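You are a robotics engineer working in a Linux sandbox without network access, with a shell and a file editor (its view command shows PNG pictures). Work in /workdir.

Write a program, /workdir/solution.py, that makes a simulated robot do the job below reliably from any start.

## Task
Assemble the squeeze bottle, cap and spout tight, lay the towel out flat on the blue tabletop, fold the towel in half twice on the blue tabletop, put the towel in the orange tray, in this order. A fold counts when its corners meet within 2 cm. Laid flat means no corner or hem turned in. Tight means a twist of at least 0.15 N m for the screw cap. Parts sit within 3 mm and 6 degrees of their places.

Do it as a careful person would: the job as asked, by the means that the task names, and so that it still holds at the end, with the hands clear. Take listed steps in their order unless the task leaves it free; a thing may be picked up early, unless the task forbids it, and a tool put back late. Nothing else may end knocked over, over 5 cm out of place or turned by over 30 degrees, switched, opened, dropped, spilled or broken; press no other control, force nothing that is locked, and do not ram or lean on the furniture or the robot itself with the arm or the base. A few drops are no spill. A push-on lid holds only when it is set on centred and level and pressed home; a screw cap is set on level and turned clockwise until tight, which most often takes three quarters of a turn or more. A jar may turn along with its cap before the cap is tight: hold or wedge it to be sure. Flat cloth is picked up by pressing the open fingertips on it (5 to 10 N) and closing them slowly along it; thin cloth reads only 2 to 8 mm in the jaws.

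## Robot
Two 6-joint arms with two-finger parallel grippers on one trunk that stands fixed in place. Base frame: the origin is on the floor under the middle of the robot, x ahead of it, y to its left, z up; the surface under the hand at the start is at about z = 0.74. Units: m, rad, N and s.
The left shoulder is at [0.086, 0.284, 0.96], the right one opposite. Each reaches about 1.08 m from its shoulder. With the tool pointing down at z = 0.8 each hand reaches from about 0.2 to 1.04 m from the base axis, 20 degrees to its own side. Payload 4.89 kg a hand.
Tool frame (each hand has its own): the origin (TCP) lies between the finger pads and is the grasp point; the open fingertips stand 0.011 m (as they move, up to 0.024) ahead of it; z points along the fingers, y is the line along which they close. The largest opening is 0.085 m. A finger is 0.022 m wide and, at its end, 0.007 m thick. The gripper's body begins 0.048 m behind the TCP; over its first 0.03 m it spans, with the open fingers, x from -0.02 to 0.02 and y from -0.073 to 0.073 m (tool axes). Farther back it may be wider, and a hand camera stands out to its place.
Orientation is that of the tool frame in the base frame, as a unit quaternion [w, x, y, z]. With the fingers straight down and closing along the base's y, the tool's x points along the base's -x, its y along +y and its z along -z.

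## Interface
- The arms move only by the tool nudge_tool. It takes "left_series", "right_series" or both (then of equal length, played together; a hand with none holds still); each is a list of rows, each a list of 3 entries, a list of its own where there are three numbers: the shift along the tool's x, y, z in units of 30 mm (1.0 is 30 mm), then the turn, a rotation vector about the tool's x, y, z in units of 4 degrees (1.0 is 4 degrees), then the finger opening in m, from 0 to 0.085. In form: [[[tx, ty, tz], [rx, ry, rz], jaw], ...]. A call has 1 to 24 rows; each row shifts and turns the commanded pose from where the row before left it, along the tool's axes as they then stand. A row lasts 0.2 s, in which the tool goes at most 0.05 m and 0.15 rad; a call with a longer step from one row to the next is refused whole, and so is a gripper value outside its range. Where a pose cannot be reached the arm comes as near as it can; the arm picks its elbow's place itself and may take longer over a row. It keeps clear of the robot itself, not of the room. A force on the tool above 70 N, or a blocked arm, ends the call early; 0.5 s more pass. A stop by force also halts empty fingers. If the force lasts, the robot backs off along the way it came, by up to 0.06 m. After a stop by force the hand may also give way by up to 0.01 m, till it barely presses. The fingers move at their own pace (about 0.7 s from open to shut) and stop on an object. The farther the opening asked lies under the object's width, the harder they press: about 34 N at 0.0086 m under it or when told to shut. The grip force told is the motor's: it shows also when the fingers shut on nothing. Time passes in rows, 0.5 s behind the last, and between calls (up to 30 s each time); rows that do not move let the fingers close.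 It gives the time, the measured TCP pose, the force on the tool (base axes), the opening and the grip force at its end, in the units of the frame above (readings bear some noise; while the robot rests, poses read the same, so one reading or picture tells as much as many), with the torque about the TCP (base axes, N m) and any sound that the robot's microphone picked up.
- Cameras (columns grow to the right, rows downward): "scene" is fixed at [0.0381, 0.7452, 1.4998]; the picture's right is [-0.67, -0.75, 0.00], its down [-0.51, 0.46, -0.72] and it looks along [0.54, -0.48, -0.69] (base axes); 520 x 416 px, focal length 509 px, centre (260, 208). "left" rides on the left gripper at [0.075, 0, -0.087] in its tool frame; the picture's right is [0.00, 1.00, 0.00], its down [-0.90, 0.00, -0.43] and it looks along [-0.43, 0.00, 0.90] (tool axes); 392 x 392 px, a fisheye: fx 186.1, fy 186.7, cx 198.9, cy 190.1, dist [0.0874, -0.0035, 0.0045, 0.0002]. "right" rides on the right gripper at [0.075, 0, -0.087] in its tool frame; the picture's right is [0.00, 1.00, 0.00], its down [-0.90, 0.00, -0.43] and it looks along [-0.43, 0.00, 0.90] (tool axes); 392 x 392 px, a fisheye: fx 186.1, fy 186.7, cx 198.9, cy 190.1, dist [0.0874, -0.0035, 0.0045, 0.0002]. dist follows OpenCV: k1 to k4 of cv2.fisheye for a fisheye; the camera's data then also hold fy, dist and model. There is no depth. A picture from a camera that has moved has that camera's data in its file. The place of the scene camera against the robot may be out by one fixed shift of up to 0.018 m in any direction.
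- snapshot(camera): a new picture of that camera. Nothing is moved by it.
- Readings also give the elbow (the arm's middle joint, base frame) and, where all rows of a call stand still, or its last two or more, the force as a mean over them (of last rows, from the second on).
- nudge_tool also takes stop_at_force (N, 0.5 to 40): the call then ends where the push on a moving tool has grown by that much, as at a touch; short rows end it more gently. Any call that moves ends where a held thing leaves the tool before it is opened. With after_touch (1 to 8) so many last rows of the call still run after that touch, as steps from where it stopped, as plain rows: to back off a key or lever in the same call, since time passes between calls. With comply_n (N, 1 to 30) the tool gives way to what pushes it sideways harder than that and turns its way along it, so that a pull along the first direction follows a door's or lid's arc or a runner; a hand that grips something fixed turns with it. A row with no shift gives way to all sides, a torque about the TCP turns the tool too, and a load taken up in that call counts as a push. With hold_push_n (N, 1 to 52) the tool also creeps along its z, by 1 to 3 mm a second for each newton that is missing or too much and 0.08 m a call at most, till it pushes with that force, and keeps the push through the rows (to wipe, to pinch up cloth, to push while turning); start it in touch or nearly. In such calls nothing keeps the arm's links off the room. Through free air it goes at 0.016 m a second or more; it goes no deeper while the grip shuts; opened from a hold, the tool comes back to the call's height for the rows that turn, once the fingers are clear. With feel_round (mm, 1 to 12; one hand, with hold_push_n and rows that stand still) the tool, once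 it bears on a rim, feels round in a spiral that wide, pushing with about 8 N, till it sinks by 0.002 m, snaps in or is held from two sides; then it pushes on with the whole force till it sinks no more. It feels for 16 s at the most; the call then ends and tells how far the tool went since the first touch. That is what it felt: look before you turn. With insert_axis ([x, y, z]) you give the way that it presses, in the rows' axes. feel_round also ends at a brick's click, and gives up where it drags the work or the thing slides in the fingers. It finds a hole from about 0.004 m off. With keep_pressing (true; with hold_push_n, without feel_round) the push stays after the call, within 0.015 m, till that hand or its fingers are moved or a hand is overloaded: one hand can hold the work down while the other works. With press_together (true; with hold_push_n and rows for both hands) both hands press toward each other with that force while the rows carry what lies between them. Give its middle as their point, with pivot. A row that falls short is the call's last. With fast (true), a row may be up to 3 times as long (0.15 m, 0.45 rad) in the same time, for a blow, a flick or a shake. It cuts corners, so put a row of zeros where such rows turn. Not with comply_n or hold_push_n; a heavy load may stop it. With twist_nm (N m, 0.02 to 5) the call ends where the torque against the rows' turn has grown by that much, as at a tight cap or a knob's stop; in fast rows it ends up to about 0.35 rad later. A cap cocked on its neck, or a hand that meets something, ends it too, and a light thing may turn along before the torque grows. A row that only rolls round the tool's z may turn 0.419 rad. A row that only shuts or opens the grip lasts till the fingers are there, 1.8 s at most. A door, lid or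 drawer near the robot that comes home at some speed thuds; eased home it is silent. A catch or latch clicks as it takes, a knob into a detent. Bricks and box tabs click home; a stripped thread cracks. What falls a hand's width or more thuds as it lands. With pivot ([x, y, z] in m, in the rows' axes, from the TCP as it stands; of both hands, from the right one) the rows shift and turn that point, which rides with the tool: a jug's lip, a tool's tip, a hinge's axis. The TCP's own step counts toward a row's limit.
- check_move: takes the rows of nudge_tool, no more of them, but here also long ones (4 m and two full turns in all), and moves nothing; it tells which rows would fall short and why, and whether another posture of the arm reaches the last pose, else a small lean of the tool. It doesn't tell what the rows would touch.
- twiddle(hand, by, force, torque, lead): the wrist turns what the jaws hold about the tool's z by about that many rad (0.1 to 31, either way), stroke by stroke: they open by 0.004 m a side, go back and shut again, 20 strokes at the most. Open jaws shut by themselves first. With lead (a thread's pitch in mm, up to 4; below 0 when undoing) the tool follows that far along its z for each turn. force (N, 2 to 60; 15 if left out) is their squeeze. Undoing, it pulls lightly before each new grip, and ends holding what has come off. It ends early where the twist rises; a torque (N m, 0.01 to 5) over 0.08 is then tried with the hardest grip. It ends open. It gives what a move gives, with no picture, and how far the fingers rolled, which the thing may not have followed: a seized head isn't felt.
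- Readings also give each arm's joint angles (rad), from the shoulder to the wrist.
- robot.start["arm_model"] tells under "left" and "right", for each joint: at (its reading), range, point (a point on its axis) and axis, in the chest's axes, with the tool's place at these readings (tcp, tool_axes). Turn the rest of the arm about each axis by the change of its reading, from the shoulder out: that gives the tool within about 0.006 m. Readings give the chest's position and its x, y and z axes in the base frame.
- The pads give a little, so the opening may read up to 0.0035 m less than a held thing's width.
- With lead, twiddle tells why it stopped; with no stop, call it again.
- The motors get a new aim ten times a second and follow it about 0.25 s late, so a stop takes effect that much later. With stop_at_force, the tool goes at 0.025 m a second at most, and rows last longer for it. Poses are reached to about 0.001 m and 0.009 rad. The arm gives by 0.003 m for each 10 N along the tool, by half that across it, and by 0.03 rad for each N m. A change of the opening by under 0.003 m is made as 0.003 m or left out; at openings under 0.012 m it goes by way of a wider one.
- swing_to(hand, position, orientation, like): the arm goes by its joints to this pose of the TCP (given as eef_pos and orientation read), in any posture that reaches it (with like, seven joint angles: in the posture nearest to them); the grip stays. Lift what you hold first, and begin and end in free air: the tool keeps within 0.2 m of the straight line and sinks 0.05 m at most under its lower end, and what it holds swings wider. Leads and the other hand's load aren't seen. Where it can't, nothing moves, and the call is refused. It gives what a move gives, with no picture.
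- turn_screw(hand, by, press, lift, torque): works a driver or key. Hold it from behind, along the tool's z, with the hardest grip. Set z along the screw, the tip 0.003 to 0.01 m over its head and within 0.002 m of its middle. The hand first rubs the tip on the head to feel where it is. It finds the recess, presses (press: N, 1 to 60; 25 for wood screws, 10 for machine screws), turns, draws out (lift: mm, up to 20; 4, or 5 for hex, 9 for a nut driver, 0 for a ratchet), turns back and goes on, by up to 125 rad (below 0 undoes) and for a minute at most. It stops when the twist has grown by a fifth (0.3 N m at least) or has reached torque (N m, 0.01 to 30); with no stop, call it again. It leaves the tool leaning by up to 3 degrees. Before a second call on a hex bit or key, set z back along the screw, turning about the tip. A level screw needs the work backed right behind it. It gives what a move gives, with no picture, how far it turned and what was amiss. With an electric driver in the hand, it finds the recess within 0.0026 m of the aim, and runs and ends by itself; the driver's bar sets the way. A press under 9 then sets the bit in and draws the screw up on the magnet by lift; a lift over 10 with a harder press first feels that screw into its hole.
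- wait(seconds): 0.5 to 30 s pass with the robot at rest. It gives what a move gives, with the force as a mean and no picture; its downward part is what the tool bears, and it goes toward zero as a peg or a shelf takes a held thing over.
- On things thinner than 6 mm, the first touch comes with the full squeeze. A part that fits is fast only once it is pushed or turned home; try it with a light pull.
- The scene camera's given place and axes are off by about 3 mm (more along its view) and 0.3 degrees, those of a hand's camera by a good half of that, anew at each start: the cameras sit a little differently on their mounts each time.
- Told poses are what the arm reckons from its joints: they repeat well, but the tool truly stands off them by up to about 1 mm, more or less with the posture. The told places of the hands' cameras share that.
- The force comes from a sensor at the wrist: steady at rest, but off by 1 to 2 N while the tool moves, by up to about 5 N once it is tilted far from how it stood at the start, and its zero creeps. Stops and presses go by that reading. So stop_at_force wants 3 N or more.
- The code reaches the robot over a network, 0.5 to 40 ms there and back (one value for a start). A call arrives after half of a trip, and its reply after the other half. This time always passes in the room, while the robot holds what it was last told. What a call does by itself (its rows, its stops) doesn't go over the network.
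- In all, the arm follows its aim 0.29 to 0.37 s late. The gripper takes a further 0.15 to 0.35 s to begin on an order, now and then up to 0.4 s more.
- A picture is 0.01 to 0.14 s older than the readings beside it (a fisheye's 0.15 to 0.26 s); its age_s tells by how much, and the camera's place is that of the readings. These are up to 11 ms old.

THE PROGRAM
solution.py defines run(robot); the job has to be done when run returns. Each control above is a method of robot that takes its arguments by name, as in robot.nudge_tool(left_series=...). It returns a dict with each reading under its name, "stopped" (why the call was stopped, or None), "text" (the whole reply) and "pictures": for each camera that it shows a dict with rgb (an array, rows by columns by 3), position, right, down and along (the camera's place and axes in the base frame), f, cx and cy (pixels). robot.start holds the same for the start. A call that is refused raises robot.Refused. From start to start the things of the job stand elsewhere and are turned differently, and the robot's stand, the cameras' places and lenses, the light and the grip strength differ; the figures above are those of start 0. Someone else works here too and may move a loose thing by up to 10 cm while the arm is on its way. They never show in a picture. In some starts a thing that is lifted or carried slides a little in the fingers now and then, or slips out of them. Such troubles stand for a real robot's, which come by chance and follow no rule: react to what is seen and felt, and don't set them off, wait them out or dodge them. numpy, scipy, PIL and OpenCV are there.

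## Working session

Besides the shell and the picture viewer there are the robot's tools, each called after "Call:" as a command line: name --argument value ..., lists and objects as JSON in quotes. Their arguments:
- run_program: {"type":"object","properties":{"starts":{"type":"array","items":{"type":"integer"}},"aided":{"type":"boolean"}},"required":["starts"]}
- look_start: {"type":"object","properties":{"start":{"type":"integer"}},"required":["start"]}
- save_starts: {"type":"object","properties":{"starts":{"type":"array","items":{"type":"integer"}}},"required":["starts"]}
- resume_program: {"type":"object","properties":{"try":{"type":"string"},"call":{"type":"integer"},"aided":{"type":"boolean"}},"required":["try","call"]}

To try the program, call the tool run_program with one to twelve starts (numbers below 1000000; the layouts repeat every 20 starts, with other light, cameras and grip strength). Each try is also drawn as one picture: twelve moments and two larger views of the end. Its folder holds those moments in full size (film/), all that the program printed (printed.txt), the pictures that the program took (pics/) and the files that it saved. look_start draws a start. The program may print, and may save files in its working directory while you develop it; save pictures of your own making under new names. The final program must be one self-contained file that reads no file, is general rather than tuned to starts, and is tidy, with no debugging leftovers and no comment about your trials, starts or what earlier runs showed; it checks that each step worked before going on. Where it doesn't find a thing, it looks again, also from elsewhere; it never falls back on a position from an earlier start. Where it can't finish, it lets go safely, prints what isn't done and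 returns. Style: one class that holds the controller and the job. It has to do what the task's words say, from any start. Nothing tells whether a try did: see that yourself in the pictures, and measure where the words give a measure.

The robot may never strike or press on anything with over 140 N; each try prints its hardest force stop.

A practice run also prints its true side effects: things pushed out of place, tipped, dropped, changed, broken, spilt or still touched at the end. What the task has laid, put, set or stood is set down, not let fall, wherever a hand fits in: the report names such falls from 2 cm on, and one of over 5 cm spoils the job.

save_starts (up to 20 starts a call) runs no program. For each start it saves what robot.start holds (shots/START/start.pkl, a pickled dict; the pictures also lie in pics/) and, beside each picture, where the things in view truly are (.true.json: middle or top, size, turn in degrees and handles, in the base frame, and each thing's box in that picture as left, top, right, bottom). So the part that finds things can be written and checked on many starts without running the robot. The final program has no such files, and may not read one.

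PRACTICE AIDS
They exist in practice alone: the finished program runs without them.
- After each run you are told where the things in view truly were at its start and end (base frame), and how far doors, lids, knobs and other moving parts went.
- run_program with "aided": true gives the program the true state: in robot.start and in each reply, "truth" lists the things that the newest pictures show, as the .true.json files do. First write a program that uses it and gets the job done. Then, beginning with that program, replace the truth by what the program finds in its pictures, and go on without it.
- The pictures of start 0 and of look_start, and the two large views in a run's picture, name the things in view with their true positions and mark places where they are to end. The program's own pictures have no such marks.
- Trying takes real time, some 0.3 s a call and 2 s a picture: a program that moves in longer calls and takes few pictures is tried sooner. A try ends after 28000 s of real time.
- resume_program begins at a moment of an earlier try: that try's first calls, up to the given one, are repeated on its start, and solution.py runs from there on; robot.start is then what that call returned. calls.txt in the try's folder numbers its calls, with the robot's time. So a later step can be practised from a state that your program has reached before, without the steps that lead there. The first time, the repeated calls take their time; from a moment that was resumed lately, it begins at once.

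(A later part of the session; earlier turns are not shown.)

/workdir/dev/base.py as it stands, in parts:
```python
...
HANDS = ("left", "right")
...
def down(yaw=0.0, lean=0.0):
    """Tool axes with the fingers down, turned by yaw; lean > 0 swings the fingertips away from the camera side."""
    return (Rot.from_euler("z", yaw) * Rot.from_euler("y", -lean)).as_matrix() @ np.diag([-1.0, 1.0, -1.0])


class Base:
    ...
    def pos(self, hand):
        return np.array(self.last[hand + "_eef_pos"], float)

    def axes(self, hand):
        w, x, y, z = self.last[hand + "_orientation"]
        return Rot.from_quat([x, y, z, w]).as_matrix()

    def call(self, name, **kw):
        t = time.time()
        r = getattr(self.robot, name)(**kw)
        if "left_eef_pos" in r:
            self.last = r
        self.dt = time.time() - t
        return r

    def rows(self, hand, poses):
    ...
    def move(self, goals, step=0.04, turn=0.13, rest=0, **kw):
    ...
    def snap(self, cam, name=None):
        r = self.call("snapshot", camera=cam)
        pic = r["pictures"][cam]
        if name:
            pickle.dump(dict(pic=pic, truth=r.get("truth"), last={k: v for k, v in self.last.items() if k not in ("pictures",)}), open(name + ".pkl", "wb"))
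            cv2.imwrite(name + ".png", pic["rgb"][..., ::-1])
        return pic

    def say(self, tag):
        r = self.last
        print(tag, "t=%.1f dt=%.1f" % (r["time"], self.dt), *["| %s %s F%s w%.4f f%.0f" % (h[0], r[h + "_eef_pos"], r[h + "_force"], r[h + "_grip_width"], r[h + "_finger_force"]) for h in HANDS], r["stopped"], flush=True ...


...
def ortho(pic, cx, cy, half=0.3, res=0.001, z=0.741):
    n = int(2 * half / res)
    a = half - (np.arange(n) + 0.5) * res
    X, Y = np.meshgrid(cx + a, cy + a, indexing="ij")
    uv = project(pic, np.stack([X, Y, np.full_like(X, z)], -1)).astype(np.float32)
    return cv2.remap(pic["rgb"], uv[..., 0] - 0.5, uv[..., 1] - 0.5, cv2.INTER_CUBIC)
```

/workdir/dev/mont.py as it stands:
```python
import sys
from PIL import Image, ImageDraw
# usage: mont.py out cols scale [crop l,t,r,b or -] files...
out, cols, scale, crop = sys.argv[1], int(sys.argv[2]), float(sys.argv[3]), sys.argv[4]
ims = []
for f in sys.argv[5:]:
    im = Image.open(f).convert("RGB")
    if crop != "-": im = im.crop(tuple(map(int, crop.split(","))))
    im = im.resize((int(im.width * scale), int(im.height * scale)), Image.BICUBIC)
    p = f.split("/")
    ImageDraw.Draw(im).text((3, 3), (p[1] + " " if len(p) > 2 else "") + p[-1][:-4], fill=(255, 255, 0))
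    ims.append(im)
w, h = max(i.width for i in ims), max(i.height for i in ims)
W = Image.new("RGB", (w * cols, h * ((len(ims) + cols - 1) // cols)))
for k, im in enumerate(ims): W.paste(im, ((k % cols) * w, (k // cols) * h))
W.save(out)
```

View /workdir/tmp/z.png

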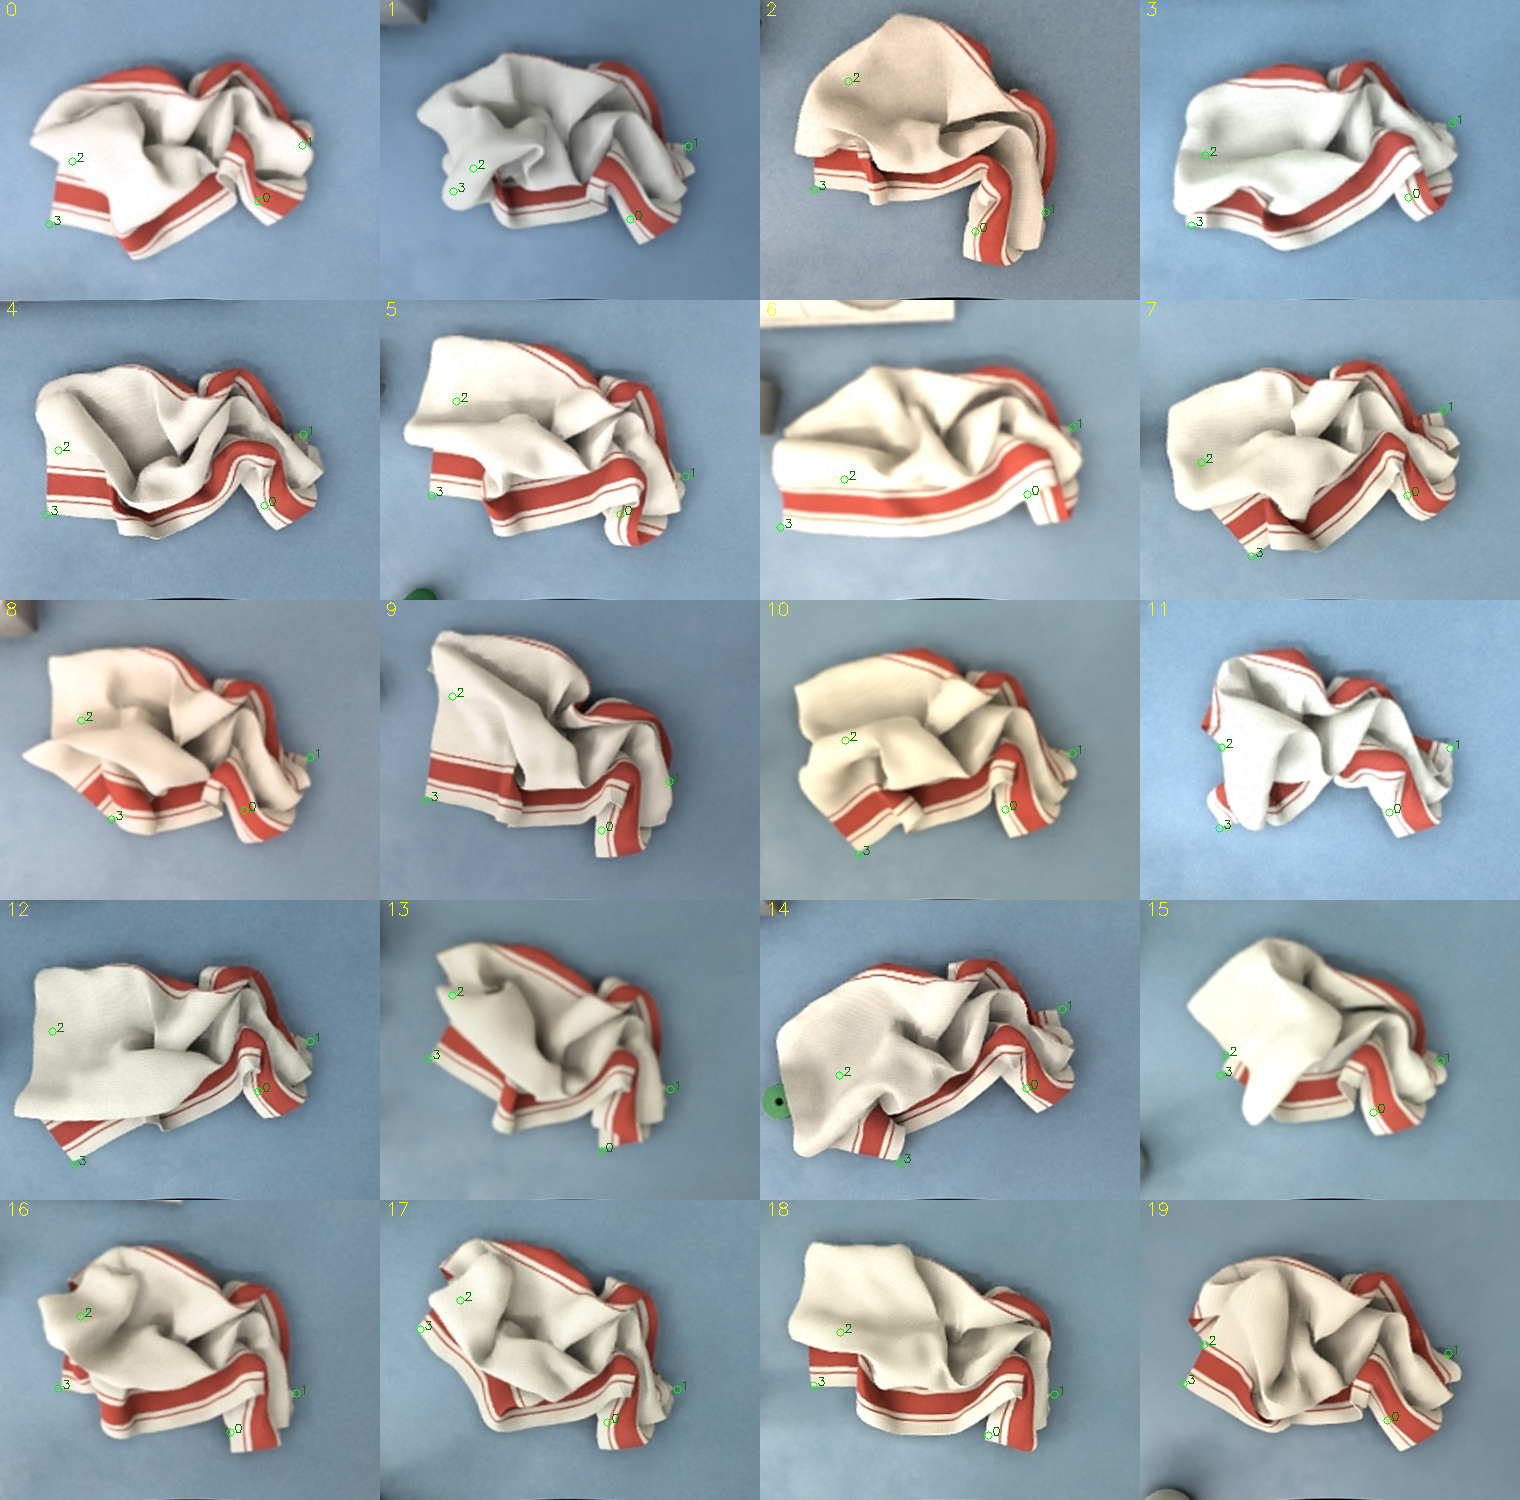

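```bash
cd /workdir && cat >> dev/base.py <<'EOF'


def path(j, series, **kw):
    """series: {hand: [(p, R, jaw), ...]} played in calls of 24 rows."""
    n = len(next(iter(series.values())))
    for k in range(0, n, 24):
        r = j.call("nudge_tool", **{h + "_series": j.rows(h, s[k:k + 24]) for h, s in series.items()}, **kw)
        if r["stopped"]:
            break
    for h, s in series.items():
        j.jaw[h] = s[-1][2]
    return r


def towel(j, tag=""):
    r = j.call("snapshot", camera="scene")
    t = [t for t in r.get("truth", []) if t["name"] == "towel"]
    print("   towel", tag, t and (t[0]["own_corners"], t[0]["top_z"], t[0]["lies_open"]), flush=True)
    return t[0] if t else None


def top_view(j, h, c, name, z=0.97):
    j.move({h: ([c[0] + 0.075, c[1], z], down(), 0.085)}, rest=1)
    pic = j.snap(h, name + "_raw")
    cv2.imwrite(name + ".png", ortho(pic, c[0], c[1], 0.27)[70:-70, :, ::-1])
    return pic


def pinch(j, goals, width=0.04, push=7):
    j.move({h: ([p[0], p[1], 0.80], R, width) for h, (p, R) in goals.items()})
    j.move({h: ([p[0], p[1], 0.772], R, width) for h, (p, R) in goals.items()}, rest=1)
    for h, (p, R) in goals.items():
        j.move({h: ([p[0], p[1], 0.75], R, width)}, step=0.005, stop_at_force=4)
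        ws = [width] * 2 + list(np.arange(width - 0.005, 0.001, -0.005)) + [0, 0, 0]
        j.call("nudge_tool", **{h + "_series": [[[0, 0, 0], [0, 0, 0], float(w)] for w in ws]}, hold_push_n=push)
        j.jaw[h] = 0
        print("   pinch", h, j.pos(h), j.last[h + "_grip_width"], j.last[h + "_force"])
EOF
cat > dev/e4.py <<'EOF'

def lay(j, y, w, x0=0.76, x1=0.42):
    j.move({"left": ([x0, y + w, 1.08],), "right": ([x0, y - w, 1.08],)}, step=0.03, rest=3)
    way = [(x0, 1.08), (x0, 1.04), (x0 - 0.1, 0.975), (x1 + 0.04, 0.785), (x1, 0.772)]
    S = {"left": [], "right": []}
    for a, b in zip(way, way[1:]):
        n = int(np.ceil(np.hypot(b[0] - a[0], b[1] - a[1]) / 0.02))
        for i in range(n):
            x, z = np.array(a) + (i + 1) / n * (np.array(b) - a)
            S["left"].append((np.array([x, y + w, z]), j.axes("left"), 0))
            S["right"].append((np.array([x, y - w, z]), j.axes("right"), 0))
    path(j, S)
    towel(j, "laid")
    j.snap("left"); j.snap("right")
    S = {h: [(j.pos(h) + [0, s * o / 2, 0], j.axes(h), o) for o in [0.01, 0.02, 0.03, 0.04, 0.04, 0.04]] for h, s in [("left", 1), ("right", -1)]}
    path(j, S)
    j.snap("left"); j.snap("right")
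    j.move({h: (j.pos(h) + [0, 0, 0.1],) for h in HANDS})
    towel(j, "released")

def run(robot):
    j = Base(robot)
    j.jaw = {"left": 0, "right": 0}
    lay(j, 0.08, 0.15)
    j.move({"left": ([0.45, 0.5, 1.05],)})
    top_view(j, "right", (0.55, 0.07), "top1")
EOF
cat dev/base.py dev/e4.py > solution.py
```

```text
(no output)
```

Call:
resume_program --try "003_start0" --call 31 --aided true

```text
start 0: the program ran to its end; ended at 47 s after 14 calls; force stops 0; side effects: none; picture: runs/006_start0/film.png
truly, at the start (base frame, m): squeeze bottle middle [0.739, 0.541, 0.804], turned -37.0 degrees; dip tube middle [0.734, 0.434, 0.806], turned -59.0 degrees; screw cap middle [0.469, 0.439, 0.752], turned -122.0 degrees; spout middle [0.759, 0.385, 0.806], turned -59.0 degrees; towel middle [0.65, 0.091, 0.76], its own corners [[0.599, 0.023, 0.741], [0.655, -0.021, 0.743], [0.639, 0.209, 0.741], [0.576, 0.231, 0.741]], 28% lying open; blue tabletop top [0.72, 0.05, 0.74], turned 90.0 degrees; tray top [0.61, -0.315, 0.744], turned -90.0 degrees; dip tube holder middle [0.747, 0.413, 0.765], turned -59.0 degrees
truly, at the end (base frame, m): squeeze bottle middle [0.739, 0.541, 0.804], turned -37.0 degrees; dip tube middle [0.734, 0.434, 0.806], turned -59.0 degrees; screw cap middle [0.469, 0.439, 0.752], turned -122.0 degrees; spout middle [0.759, 0.385, 0.806], turned -59.0 degrees; towel middle [0.539, 0.046, 0.745], its own corners [[0.406, -0.109, 0.741], [0.648, -0.036, 0.748], [0.719, 0.231, 0.741], [0.412, 0.255, 0.741]], 78% lying open; blue tabletop top [0.72, 0.05, 0.74], turned 90.0 degrees; tray top [0.61, -0.315, 0.744], turned -90.0 degrees; squeeze bottle leaflet middle [0.947, 0.279, 0.873], turned -86.0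 degrees; dip tube holder middle [0.747, 0.413, 0.765], turned -59.0 degrees; washed small beaker middle [0.99, -0.05, 0.776], turned -110.0 degrees; orange tray middle [0.61, -0.315, 0.757], turned -90.0 degrees; washed small beaker middle [0.978, -0.12, 0.776], turned -99.0 degrees
   towel laid ([[0.411, -0.083, 0.741], [0.648, -0.036, 0.748], [0.719, 0.231, 0.741], [0.42, 0.241, 0.741]], 0.775, 0.72)
   towel released ([[0.406, -0.109, 0.741], [0.648, -0.036, 0.748], [0.719, 0.231, 0.741], [0.412, 0.255, 0.741]], 0.766, 0.78)
```

```bash
cd /workdir; R=runs/006_start0; ls $R/pics | grep png; python3 dev/mont.py tmp/z.png 4 1 - $R/top1.png $(ls $R/pics/*left.png $R/pics/*right.png | grep -v 000_ ) $R/film/0[2345]*
```

```text
036_left.png
042_scene.png
043_left.png
044_right.png
046_left.png
047_right.png
049_scene.png
052_right.png
```

View /workdir/tmp/z.png

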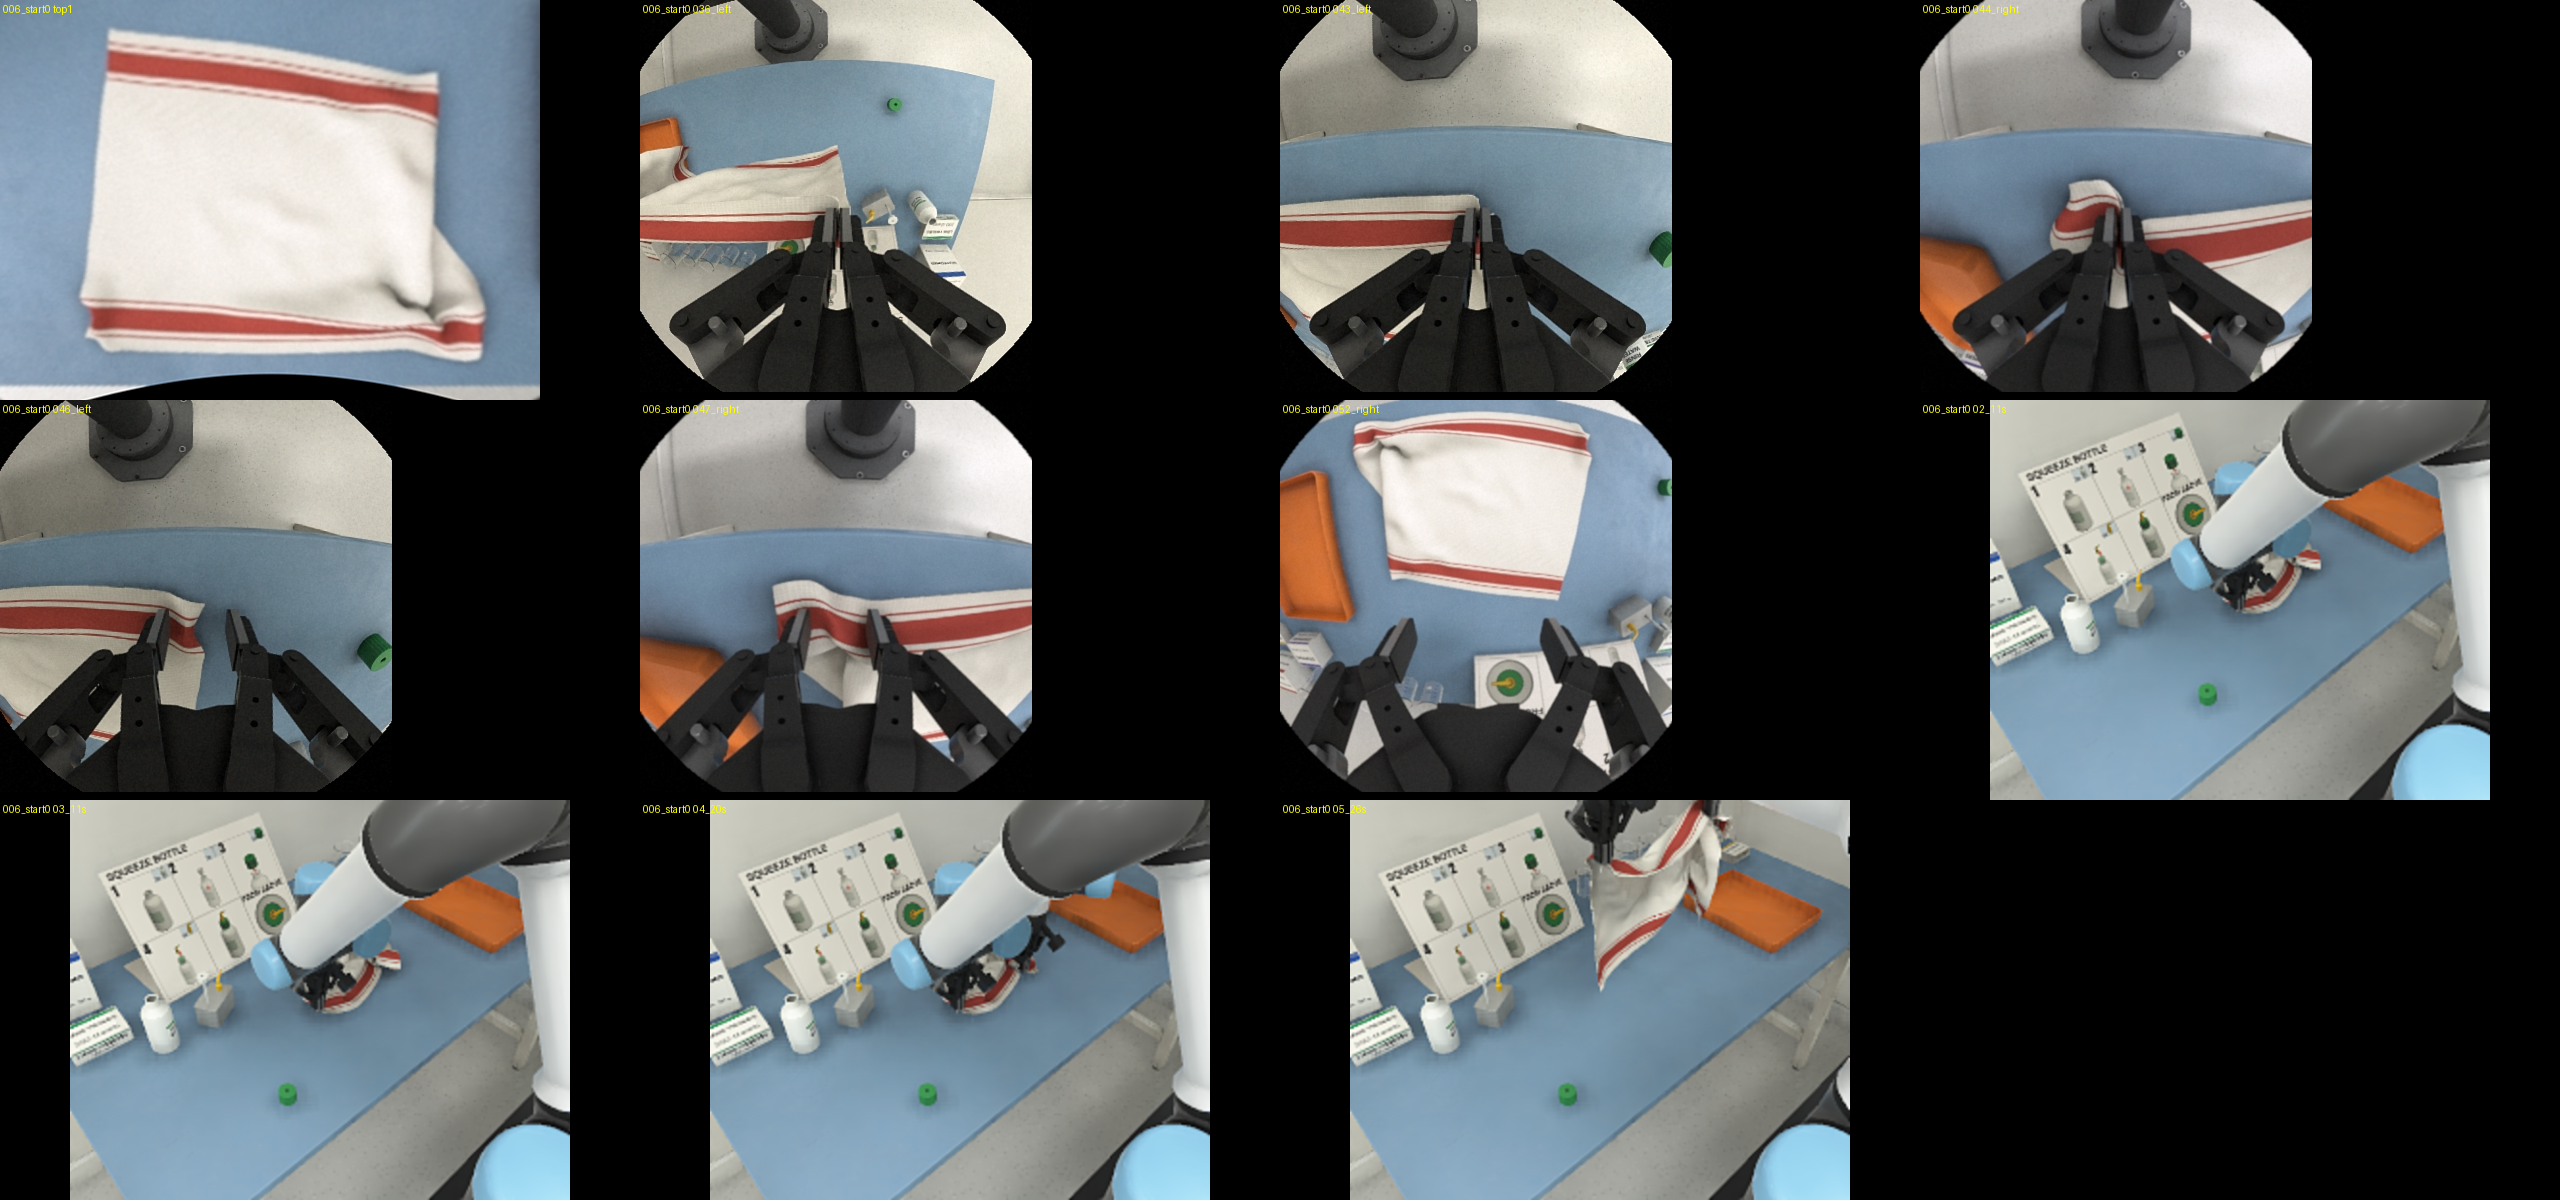

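```bash
cd /workdir && cat >> dev/base.py <<'EOF'


def stretch(j, x, y, w, z):
    j.move({"left": ([x, y + w, z],), "right": ([x, y - w, z],)}, step=0.03, rest=2)
    r = j.move({"left": ([x, y + w + 0.07, z],), "right": ([x, y - w - 0.07, z],)}, step=0.003, stop_at_force=3)
    r = j.call("wait", seconds=0.5)
    j.say("stretched")
    return (j.pos("left")[1] - j.pos("right")[1]) / 2


def lay(j, y, w, x0=0.76, x1=0.42):
    j.move({"left": ([x0, y + w, 1.1],), "right": ([x0, y - w, 1.1],)}, step=0.03, rest=3)
    way = [(x0, 1.1), (x0, 1.06), (x0 - 0.08, 1.0), (x1 + 0.03, 0.785), (x1, 0.770)]
    S = {"left": [], "right": []}
    for a, b in zip(way, way[1:]):
        n = int(np.ceil(np.hypot(b[0] - a[0], b[1] - a[1]) / 0.02))
        for i in range(n):
            x, z = np.array(a) + (i + 1) / n * (np.array(b) - a)
            S["left"].append((np.array([x, y + w, z]), j.axes("left"), 0))
            S["right"].append((np.array([x, y - w, z]), j.axes("right"), 0))
    path(j, S)
    towel(j, "laid")


def release(j, dirs, width=0.04):
    S = {h: [(j.pos(h) + np.array(d) * o / 2, j.axes(h), o) for o in list(np.arange(0.012, width, 0.008)) + [width] * 3] for h, d in dirs.items()}
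    path(j, S)
    for h in dirs: j.snap(h)
    j.move({h: (j.pos(h) + [0, 0, 0.1],) for h in dirs})
    return towel(j, "released")
EOF
cat > dev/e5.py <<'EOF'

def run(robot):
    j = Base(robot)
    oc = np.array(towel(j)["own_corners"])
    j.move({"right": ([0.45, -0.12, 0.9], down()), "left": ([0.45, 0.27, 0.9], down())})
    pinch(j, {"left": (oc[3, :2] + [0.013, -0.004], down()), "right": (oc[0, :2] + [0.013, 0.004], down())}, width=0.035)
    j.snap("left"); j.snap("right")
    j.move({h: (j.pos(h) + [0.12, 0, 0.33],) for h in HANDS}, step=0.03)
    towel(j, "up")
    w = stretch(j, 0.6, 0.04, 0.17, 1.1)
    towel(j, "stretched")
    j.snap("left"); j.snap("right")
    lay(j, 0.04, w - 0.003)
    j.snap("left"); j.snap("right")
    release(j, {"left": (0, 1, 0), "right": (0, -1, 0)})
    j.move({"left": ([0.45, 0.5, 1.05],)})
    top_view(j, "right", (0.56, 0.04), "top1")
EOF
cat dev/base.py dev/e5.py > solution.py; tail -1 runs/006_start0/calls.txt
```

```text
45 46.9 s snapshot
```

Call:
resume_program --try "006_start0" --call 45 --aided true

```text
start 0: the program ran to its end; ended at 91 s after 32 calls; force stops 0; side effects: none; picture: runs/007_start0/film.png
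truly, at the start (base frame, m): squeeze bottle middle [0.739, 0.541, 0.804], turned -37.0 degrees; dip tube middle [0.734, 0.434, 0.806], turned -59.0 degrees; screw cap middle [0.469, 0.439, 0.752], turned -122.0 degrees; spout middle [0.759, 0.385, 0.806], turned -59.0 degrees; towel middle [0.65, 0.091, 0.76], its own corners [[0.599, 0.023, 0.741], [0.655, -0.021, 0.743], [0.639, 0.209, 0.741], [0.576, 0.231, 0.741]], 28% lying open; blue tabletop top [0.72, 0.05, 0.74], turned 90.0 degrees; tray top [0.61, -0.315, 0.744], turned -90.0 degrees; dip tube holder middle [0.747, 0.413, 0.765], turned -59.0 degrees
truly, at the end (base frame, m): squeeze bottle middle [0.739, 0.541, 0.804], turned -37.0 degrees; dip tube middle [0.734, 0.434, 0.806], turned -59.0 degrees; screw cap middle [0.469, 0.439, 0.752], turned -122.0 degrees; spout middle [0.759, 0.385, 0.806], turned -59.0 degrees; towel middle [0.539, 0.016, 0.744], its own corners [[0.47, -0.124, 0.742], [0.632, -0.166, 0.741], [0.699, 0.22, 0.741], [0.443, 0.231, 0.741]], 78% lying open; blue tabletop top [0.72, 0.05, 0.74], turned 90.0 degrees; tray top [0.61, -0.315, 0.744], turned -90.0 degrees; squeeze bottle leaflet middle [0.947, 0.279, 0.873], turned -86.0 degrees; washed small beaker middle [0.99, -0.05, 0.776], turned -110.0 degrees; dip tube holder middle [0.747, 0.413, 0.765], turned -59.0 degrees; orange tray middle [0.61, -0.315, 0.757], turned -90.0 degrees; washed small beaker middle [0.978, -0.12, 0.776], turned -99.0 degrees
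   towel  ([[0.406, -0.109, 0.741], [0.648, -0.036, 0.748], [0.719, 0.231, 0.741], [0.412, 0.255, 0.741]], 0.766, 0.78)
   pinch left [0.4264 0.251  0.7659] 0.0016 [3.0, -0.1, 0.5]
   pinch right [ 0.4191 -0.1042  0.7666] 0.0062 [1.2, 1.6, 5.6]
   towel up ([[0.55, -0.103, 1.007], [0.524, -0.103, 0.841], [0.584, 0.253, 0.818], [0.538, 0.26, 1.05]], 1.082, 0.19)
stretched t=73.5 dt=1.9 | l [0.5994, 0.2199, 1.0993] F[0.7, -2.2, -0.9] w0.0016 f34 | r [0.6004, -0.1384, 1.0997] F[0.5, 2.5, 0.0] w0.0016 f31 None
   towel stretched ([[0.612, -0.14, 1.009], [0.583, -0.139, 0.846], [0.604, 0.215, 0.822], [0.591, 0.229, 1.053]], 1.086, 0.16)
   towel laid ([[0.468, -0.119, 0.752], [0.636, -0.165, 0.741], [0.701, 0.22, 0.741], [0.443, 0.229, 0.741]], 0.767, 0.77)
   towel released ([[0.47, -0.124, 0.742], [0.632, -0.166, 0.741], [0.699, 0.22, 0.741], [0.443, 0.231, 0.741]], 0.771, 0.78)
```

```bash
cd /workdir; R=runs/007_start0; ls $R/pics | grep png | tr '\n' ' '; python3 dev/mont.py tmp/z.png 4 1 - $(ls $R/pics/*.png | grep -E "left|right" | tail -9 | head -8 ); cp $R/top1.png tmp/z2.png
```

```text
054_right.png 055_scene.png 066_left.png 067_right.png 069_scene.png 073_scene.png 074_left.png 075_right.png 080_scene.png 081_left.png 082_right.png 084_left.png 085_right.png 087_scene.png 090_right.png 
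```

View /workdir/tmp/z.png

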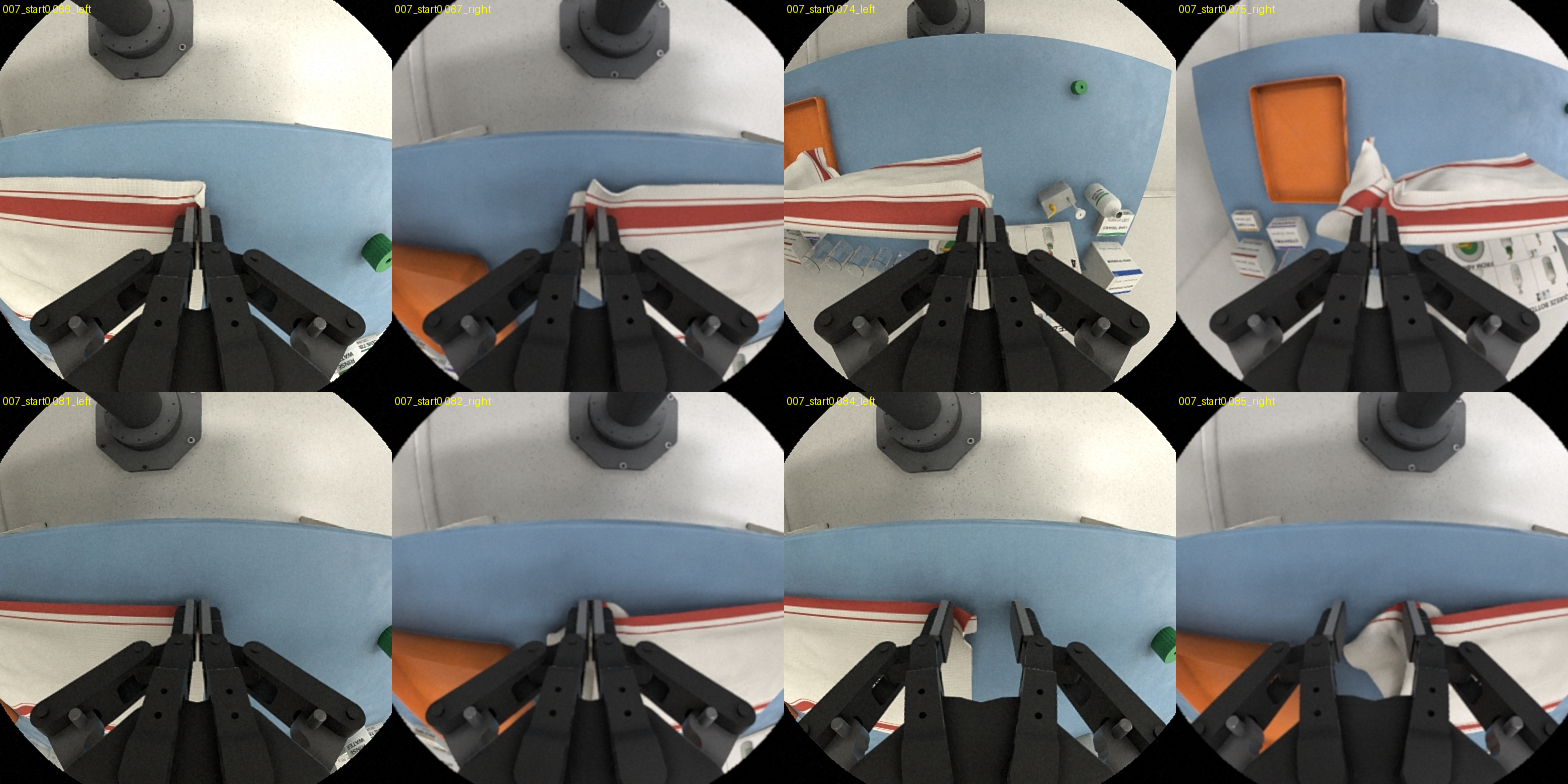

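View /workdir/tmp/z2.png

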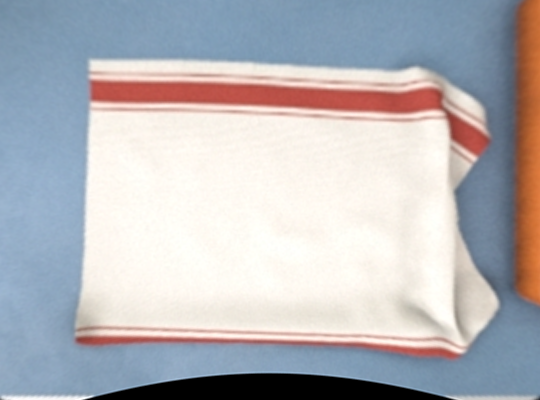

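```bash
cd /workdir
cat >> dev/base.py <<'EOF'


class Map:
    def __init__(s, pic, c, half=0.3, res=0.001, z=0.742):
        s.c, s.half, s.res = np.array(c[:2], float), half, res
        s.rgb = ortho(pic, c[0], c[1], half, res, z)
        L = np.log(cv2.GaussianBlur(s.rgb.astype(np.float32), (0, 0), 1.0) + 6)
        rb, gb, rg = L[..., 0] - L[..., 2], L[..., 1] - L[..., 2], L[..., 0] - L[..., 1]
        lit = L.max(-1) > np.log(50)
        t = np.percentile(rb[lit], 15)
        tab = lit & (rb < t + 0.15)
        rb, gb, rg = rb - np.median(rb[tab]), gb - np.median(gb[tab]), rg - np.median(rg[tab])
        s.red = (rg > 0.75) & (gb < 0.55) & lit
        n = int(2 * half / res)
        a = half - (np.arange(n) + 0.5) * res
        s.X, s.Y = np.meshgrid(c[0] + a, c[1] + a, indexing="ij")
        s.notblue = (rb > 0.27) & lit
        s.orange = gb > 0.7

    def towel(s, xmin):
        m = (s.notblue & ~s.orange & (s.X > xmin)).astype(np.uint8)
        m = cv2.morphologyEx(m, cv2.MORPH_OPEN, np.ones((5, 5)))
        n, lab = cv2.connectedComponents(m)
        k = np.argmax(np.bincount(lab[s.red & (lab > 0)], minlength=n))
        s.mask = lab == k
        s.band = cv2.morphologyEx((s.red & s.mask).astype(np.uint8), cv2.MORPH_OPEN, cv2.getStructuringElement(cv2.MORPH_ELLIPSE, (11, 11))) > 0
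        return s.mask

    def extreme(s, m, d, depth=0.004):
        v = s.X[m] * d[0] + s.Y[m] * d[1]
        k = v > v.max() - depth * np.hypot(*d)
        P = np.stack([s.X[m][k], s.Y[m][k]], -1)
        P = P[np.linalg.norm(P - P[np.argmax(v[k])], axis=1) < 0.02]
        return P.mean(0)

    def px(s, p):
        return (int((s.half - (p[1] - s.c[1])) / s.res), int((s.half - (p[0] - s.c[0])) / s.res))

    def save(s, name, pts=(), truth=None):
        o = s.rgb[..., ::-1].copy()
        for p in pts: cv2.drawMarker(o, s.px(p), (255, 0, 0), cv2.MARKER_CROSS, 12, 1)
        if truth:
            for k, p in enumerate(truth["own_corners"]): cv2.circle(o, s.px(p), 4, (0, 200, 0), 1)
            cv2.putText(o, "%.2f %.3f" % (truth["lies_open"], truth["top_z"]), (200, 120), 0, 0.5, (0, 255, 255))
        cv2.imwrite(name + ".png", o[100:-100, 30:-30])


def look(j, c, xmin, h="right"):
    o = "left" if h == "right" else "right"
    s = 1 if o == "left" else -1
    j.move({o: ([0.45, c[1] + s * 0.42, 1.0], down(), 0.085), h: ([c[0] + 0.1, c[1], 1.0], down(), 0.085)}, rest=1)
    r = j.call("snapshot", camera=h)
    m = Map(r["pictures"][h], c)
    m.towel(xmin)
    t = [t for t in r.get("truth", []) if t["name"] == "towel"]
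    m.truth = t[0] if t else None
    return m
EOF
cat > dev/e6.py <<'EOF'

def glide(j, way, step=0.02):
    """way: list of {hand: xyz}"""
    cur = {h: j.pos(h) for h in way[0]}
    S = {h: [] for h in cur}
    for w in way:
        n = max(1, int(np.ceil(max(np.linalg.norm(np.array(w[h]) - cur[h]) for h in w) / step)))
        for h in w:
            for i in range(n):
                S[h].append((cur[h] + (i + 1) / n * (np.array(w[h]) - cur[h]), j.axes(h), j.jaw[h]))
            cur[h] = np.array(w[h], float)
    return path(j, S)

def both(x, y, w, z):
    return {"left": (x, y + w, z), "right": (x, y - w, z)}

def run(robot):
    j = Base(robot)
    T = {t["name"]: t for t in robot.start["truth"]}
    tx, ty, _ = T["blue tabletop"]["top"]
    edge = tx - 0.35
    yc = ty - 0.015
    m = look(j, T["towel"]["centre"], edge + 0.005)
    for n in range(2):
        core = cv2.erode(m.band.astype(np.uint8), np.ones((7, 7))) > 0
        pl, pr = m.extreme(core, (-0.6, 1), 0.01), m.extreme(core, (-1, -0.8), 0.01)
        if n:
            pl, pr = m.extreme(m.mask, (-1, 1)) + [0.008, -0.003], m.extreme(m.mask, (-1, -1)) + [0.008, 0.003]
        m.save("m%d" % n, [pl, pr], m.truth)
        j.move({"right": ([pr[0], pr[1] - 0.1, 0.95], down()), "left": ([pl[0], pl[1] + 0.1, 0.95], down())})
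        pinch(j, {"left": (pl, down())}, width=0.04)
        j.move({"left": (j.pos("left") + [0, 0.03 * (1 - n), 0.03],)})
        pinch(j, {"right": (pr, down())}, width=0.04)
        w = np.linalg.norm(j.pos("left") - j.pos("right")) / 2
        j.move({"left": ([tx - 0.13, yc + w, 1.12],), "right": ([tx - 0.13, yc - w, 1.12],)}, step=0.03, rest=2)
        j.move({"left": ([tx - 0.13, yc + 0.24, 1.12],), "right": ([tx - 0.13, yc - 0.24, 1.12],)}, step=0.005, stop_at_force=3)
        w = (j.pos("left")[1] - j.pos("right")[1]) / 2 - 0.004
        print("span", 2 * w); towel(j, "hang")
        x1 = edge + 0.03
        if n == 0:
            glide(j, [both(tx + 0.03, yc, w, 1.12), both(tx + 0.03, yc, w, 1.07), both(tx - 0.06, yc, w, 1.0), both(x1, yc, w, 0.85), both(x1 + 0.03, yc, w - 0.05, 0.775)])
        else:
            glide(j, [both(tx + 0.03, yc, w, 1.12), both(tx + 0.03, yc, w, 1.07), both(tx - 0.06, yc, w, 1.0), both(x1, yc, w, 0.80), both(x1, yc, w, 0.770)])
        release(j, {"left": (0, 1, 0), "right": (0, -1, 0)})
        m = look(j, (edge + 0.18, yc), edge + 0.005)
    m.save("m2", [], m.truth)
EOF
cat dev/base.py dev/e6.py > solution.py
```

```text
(no output)
```

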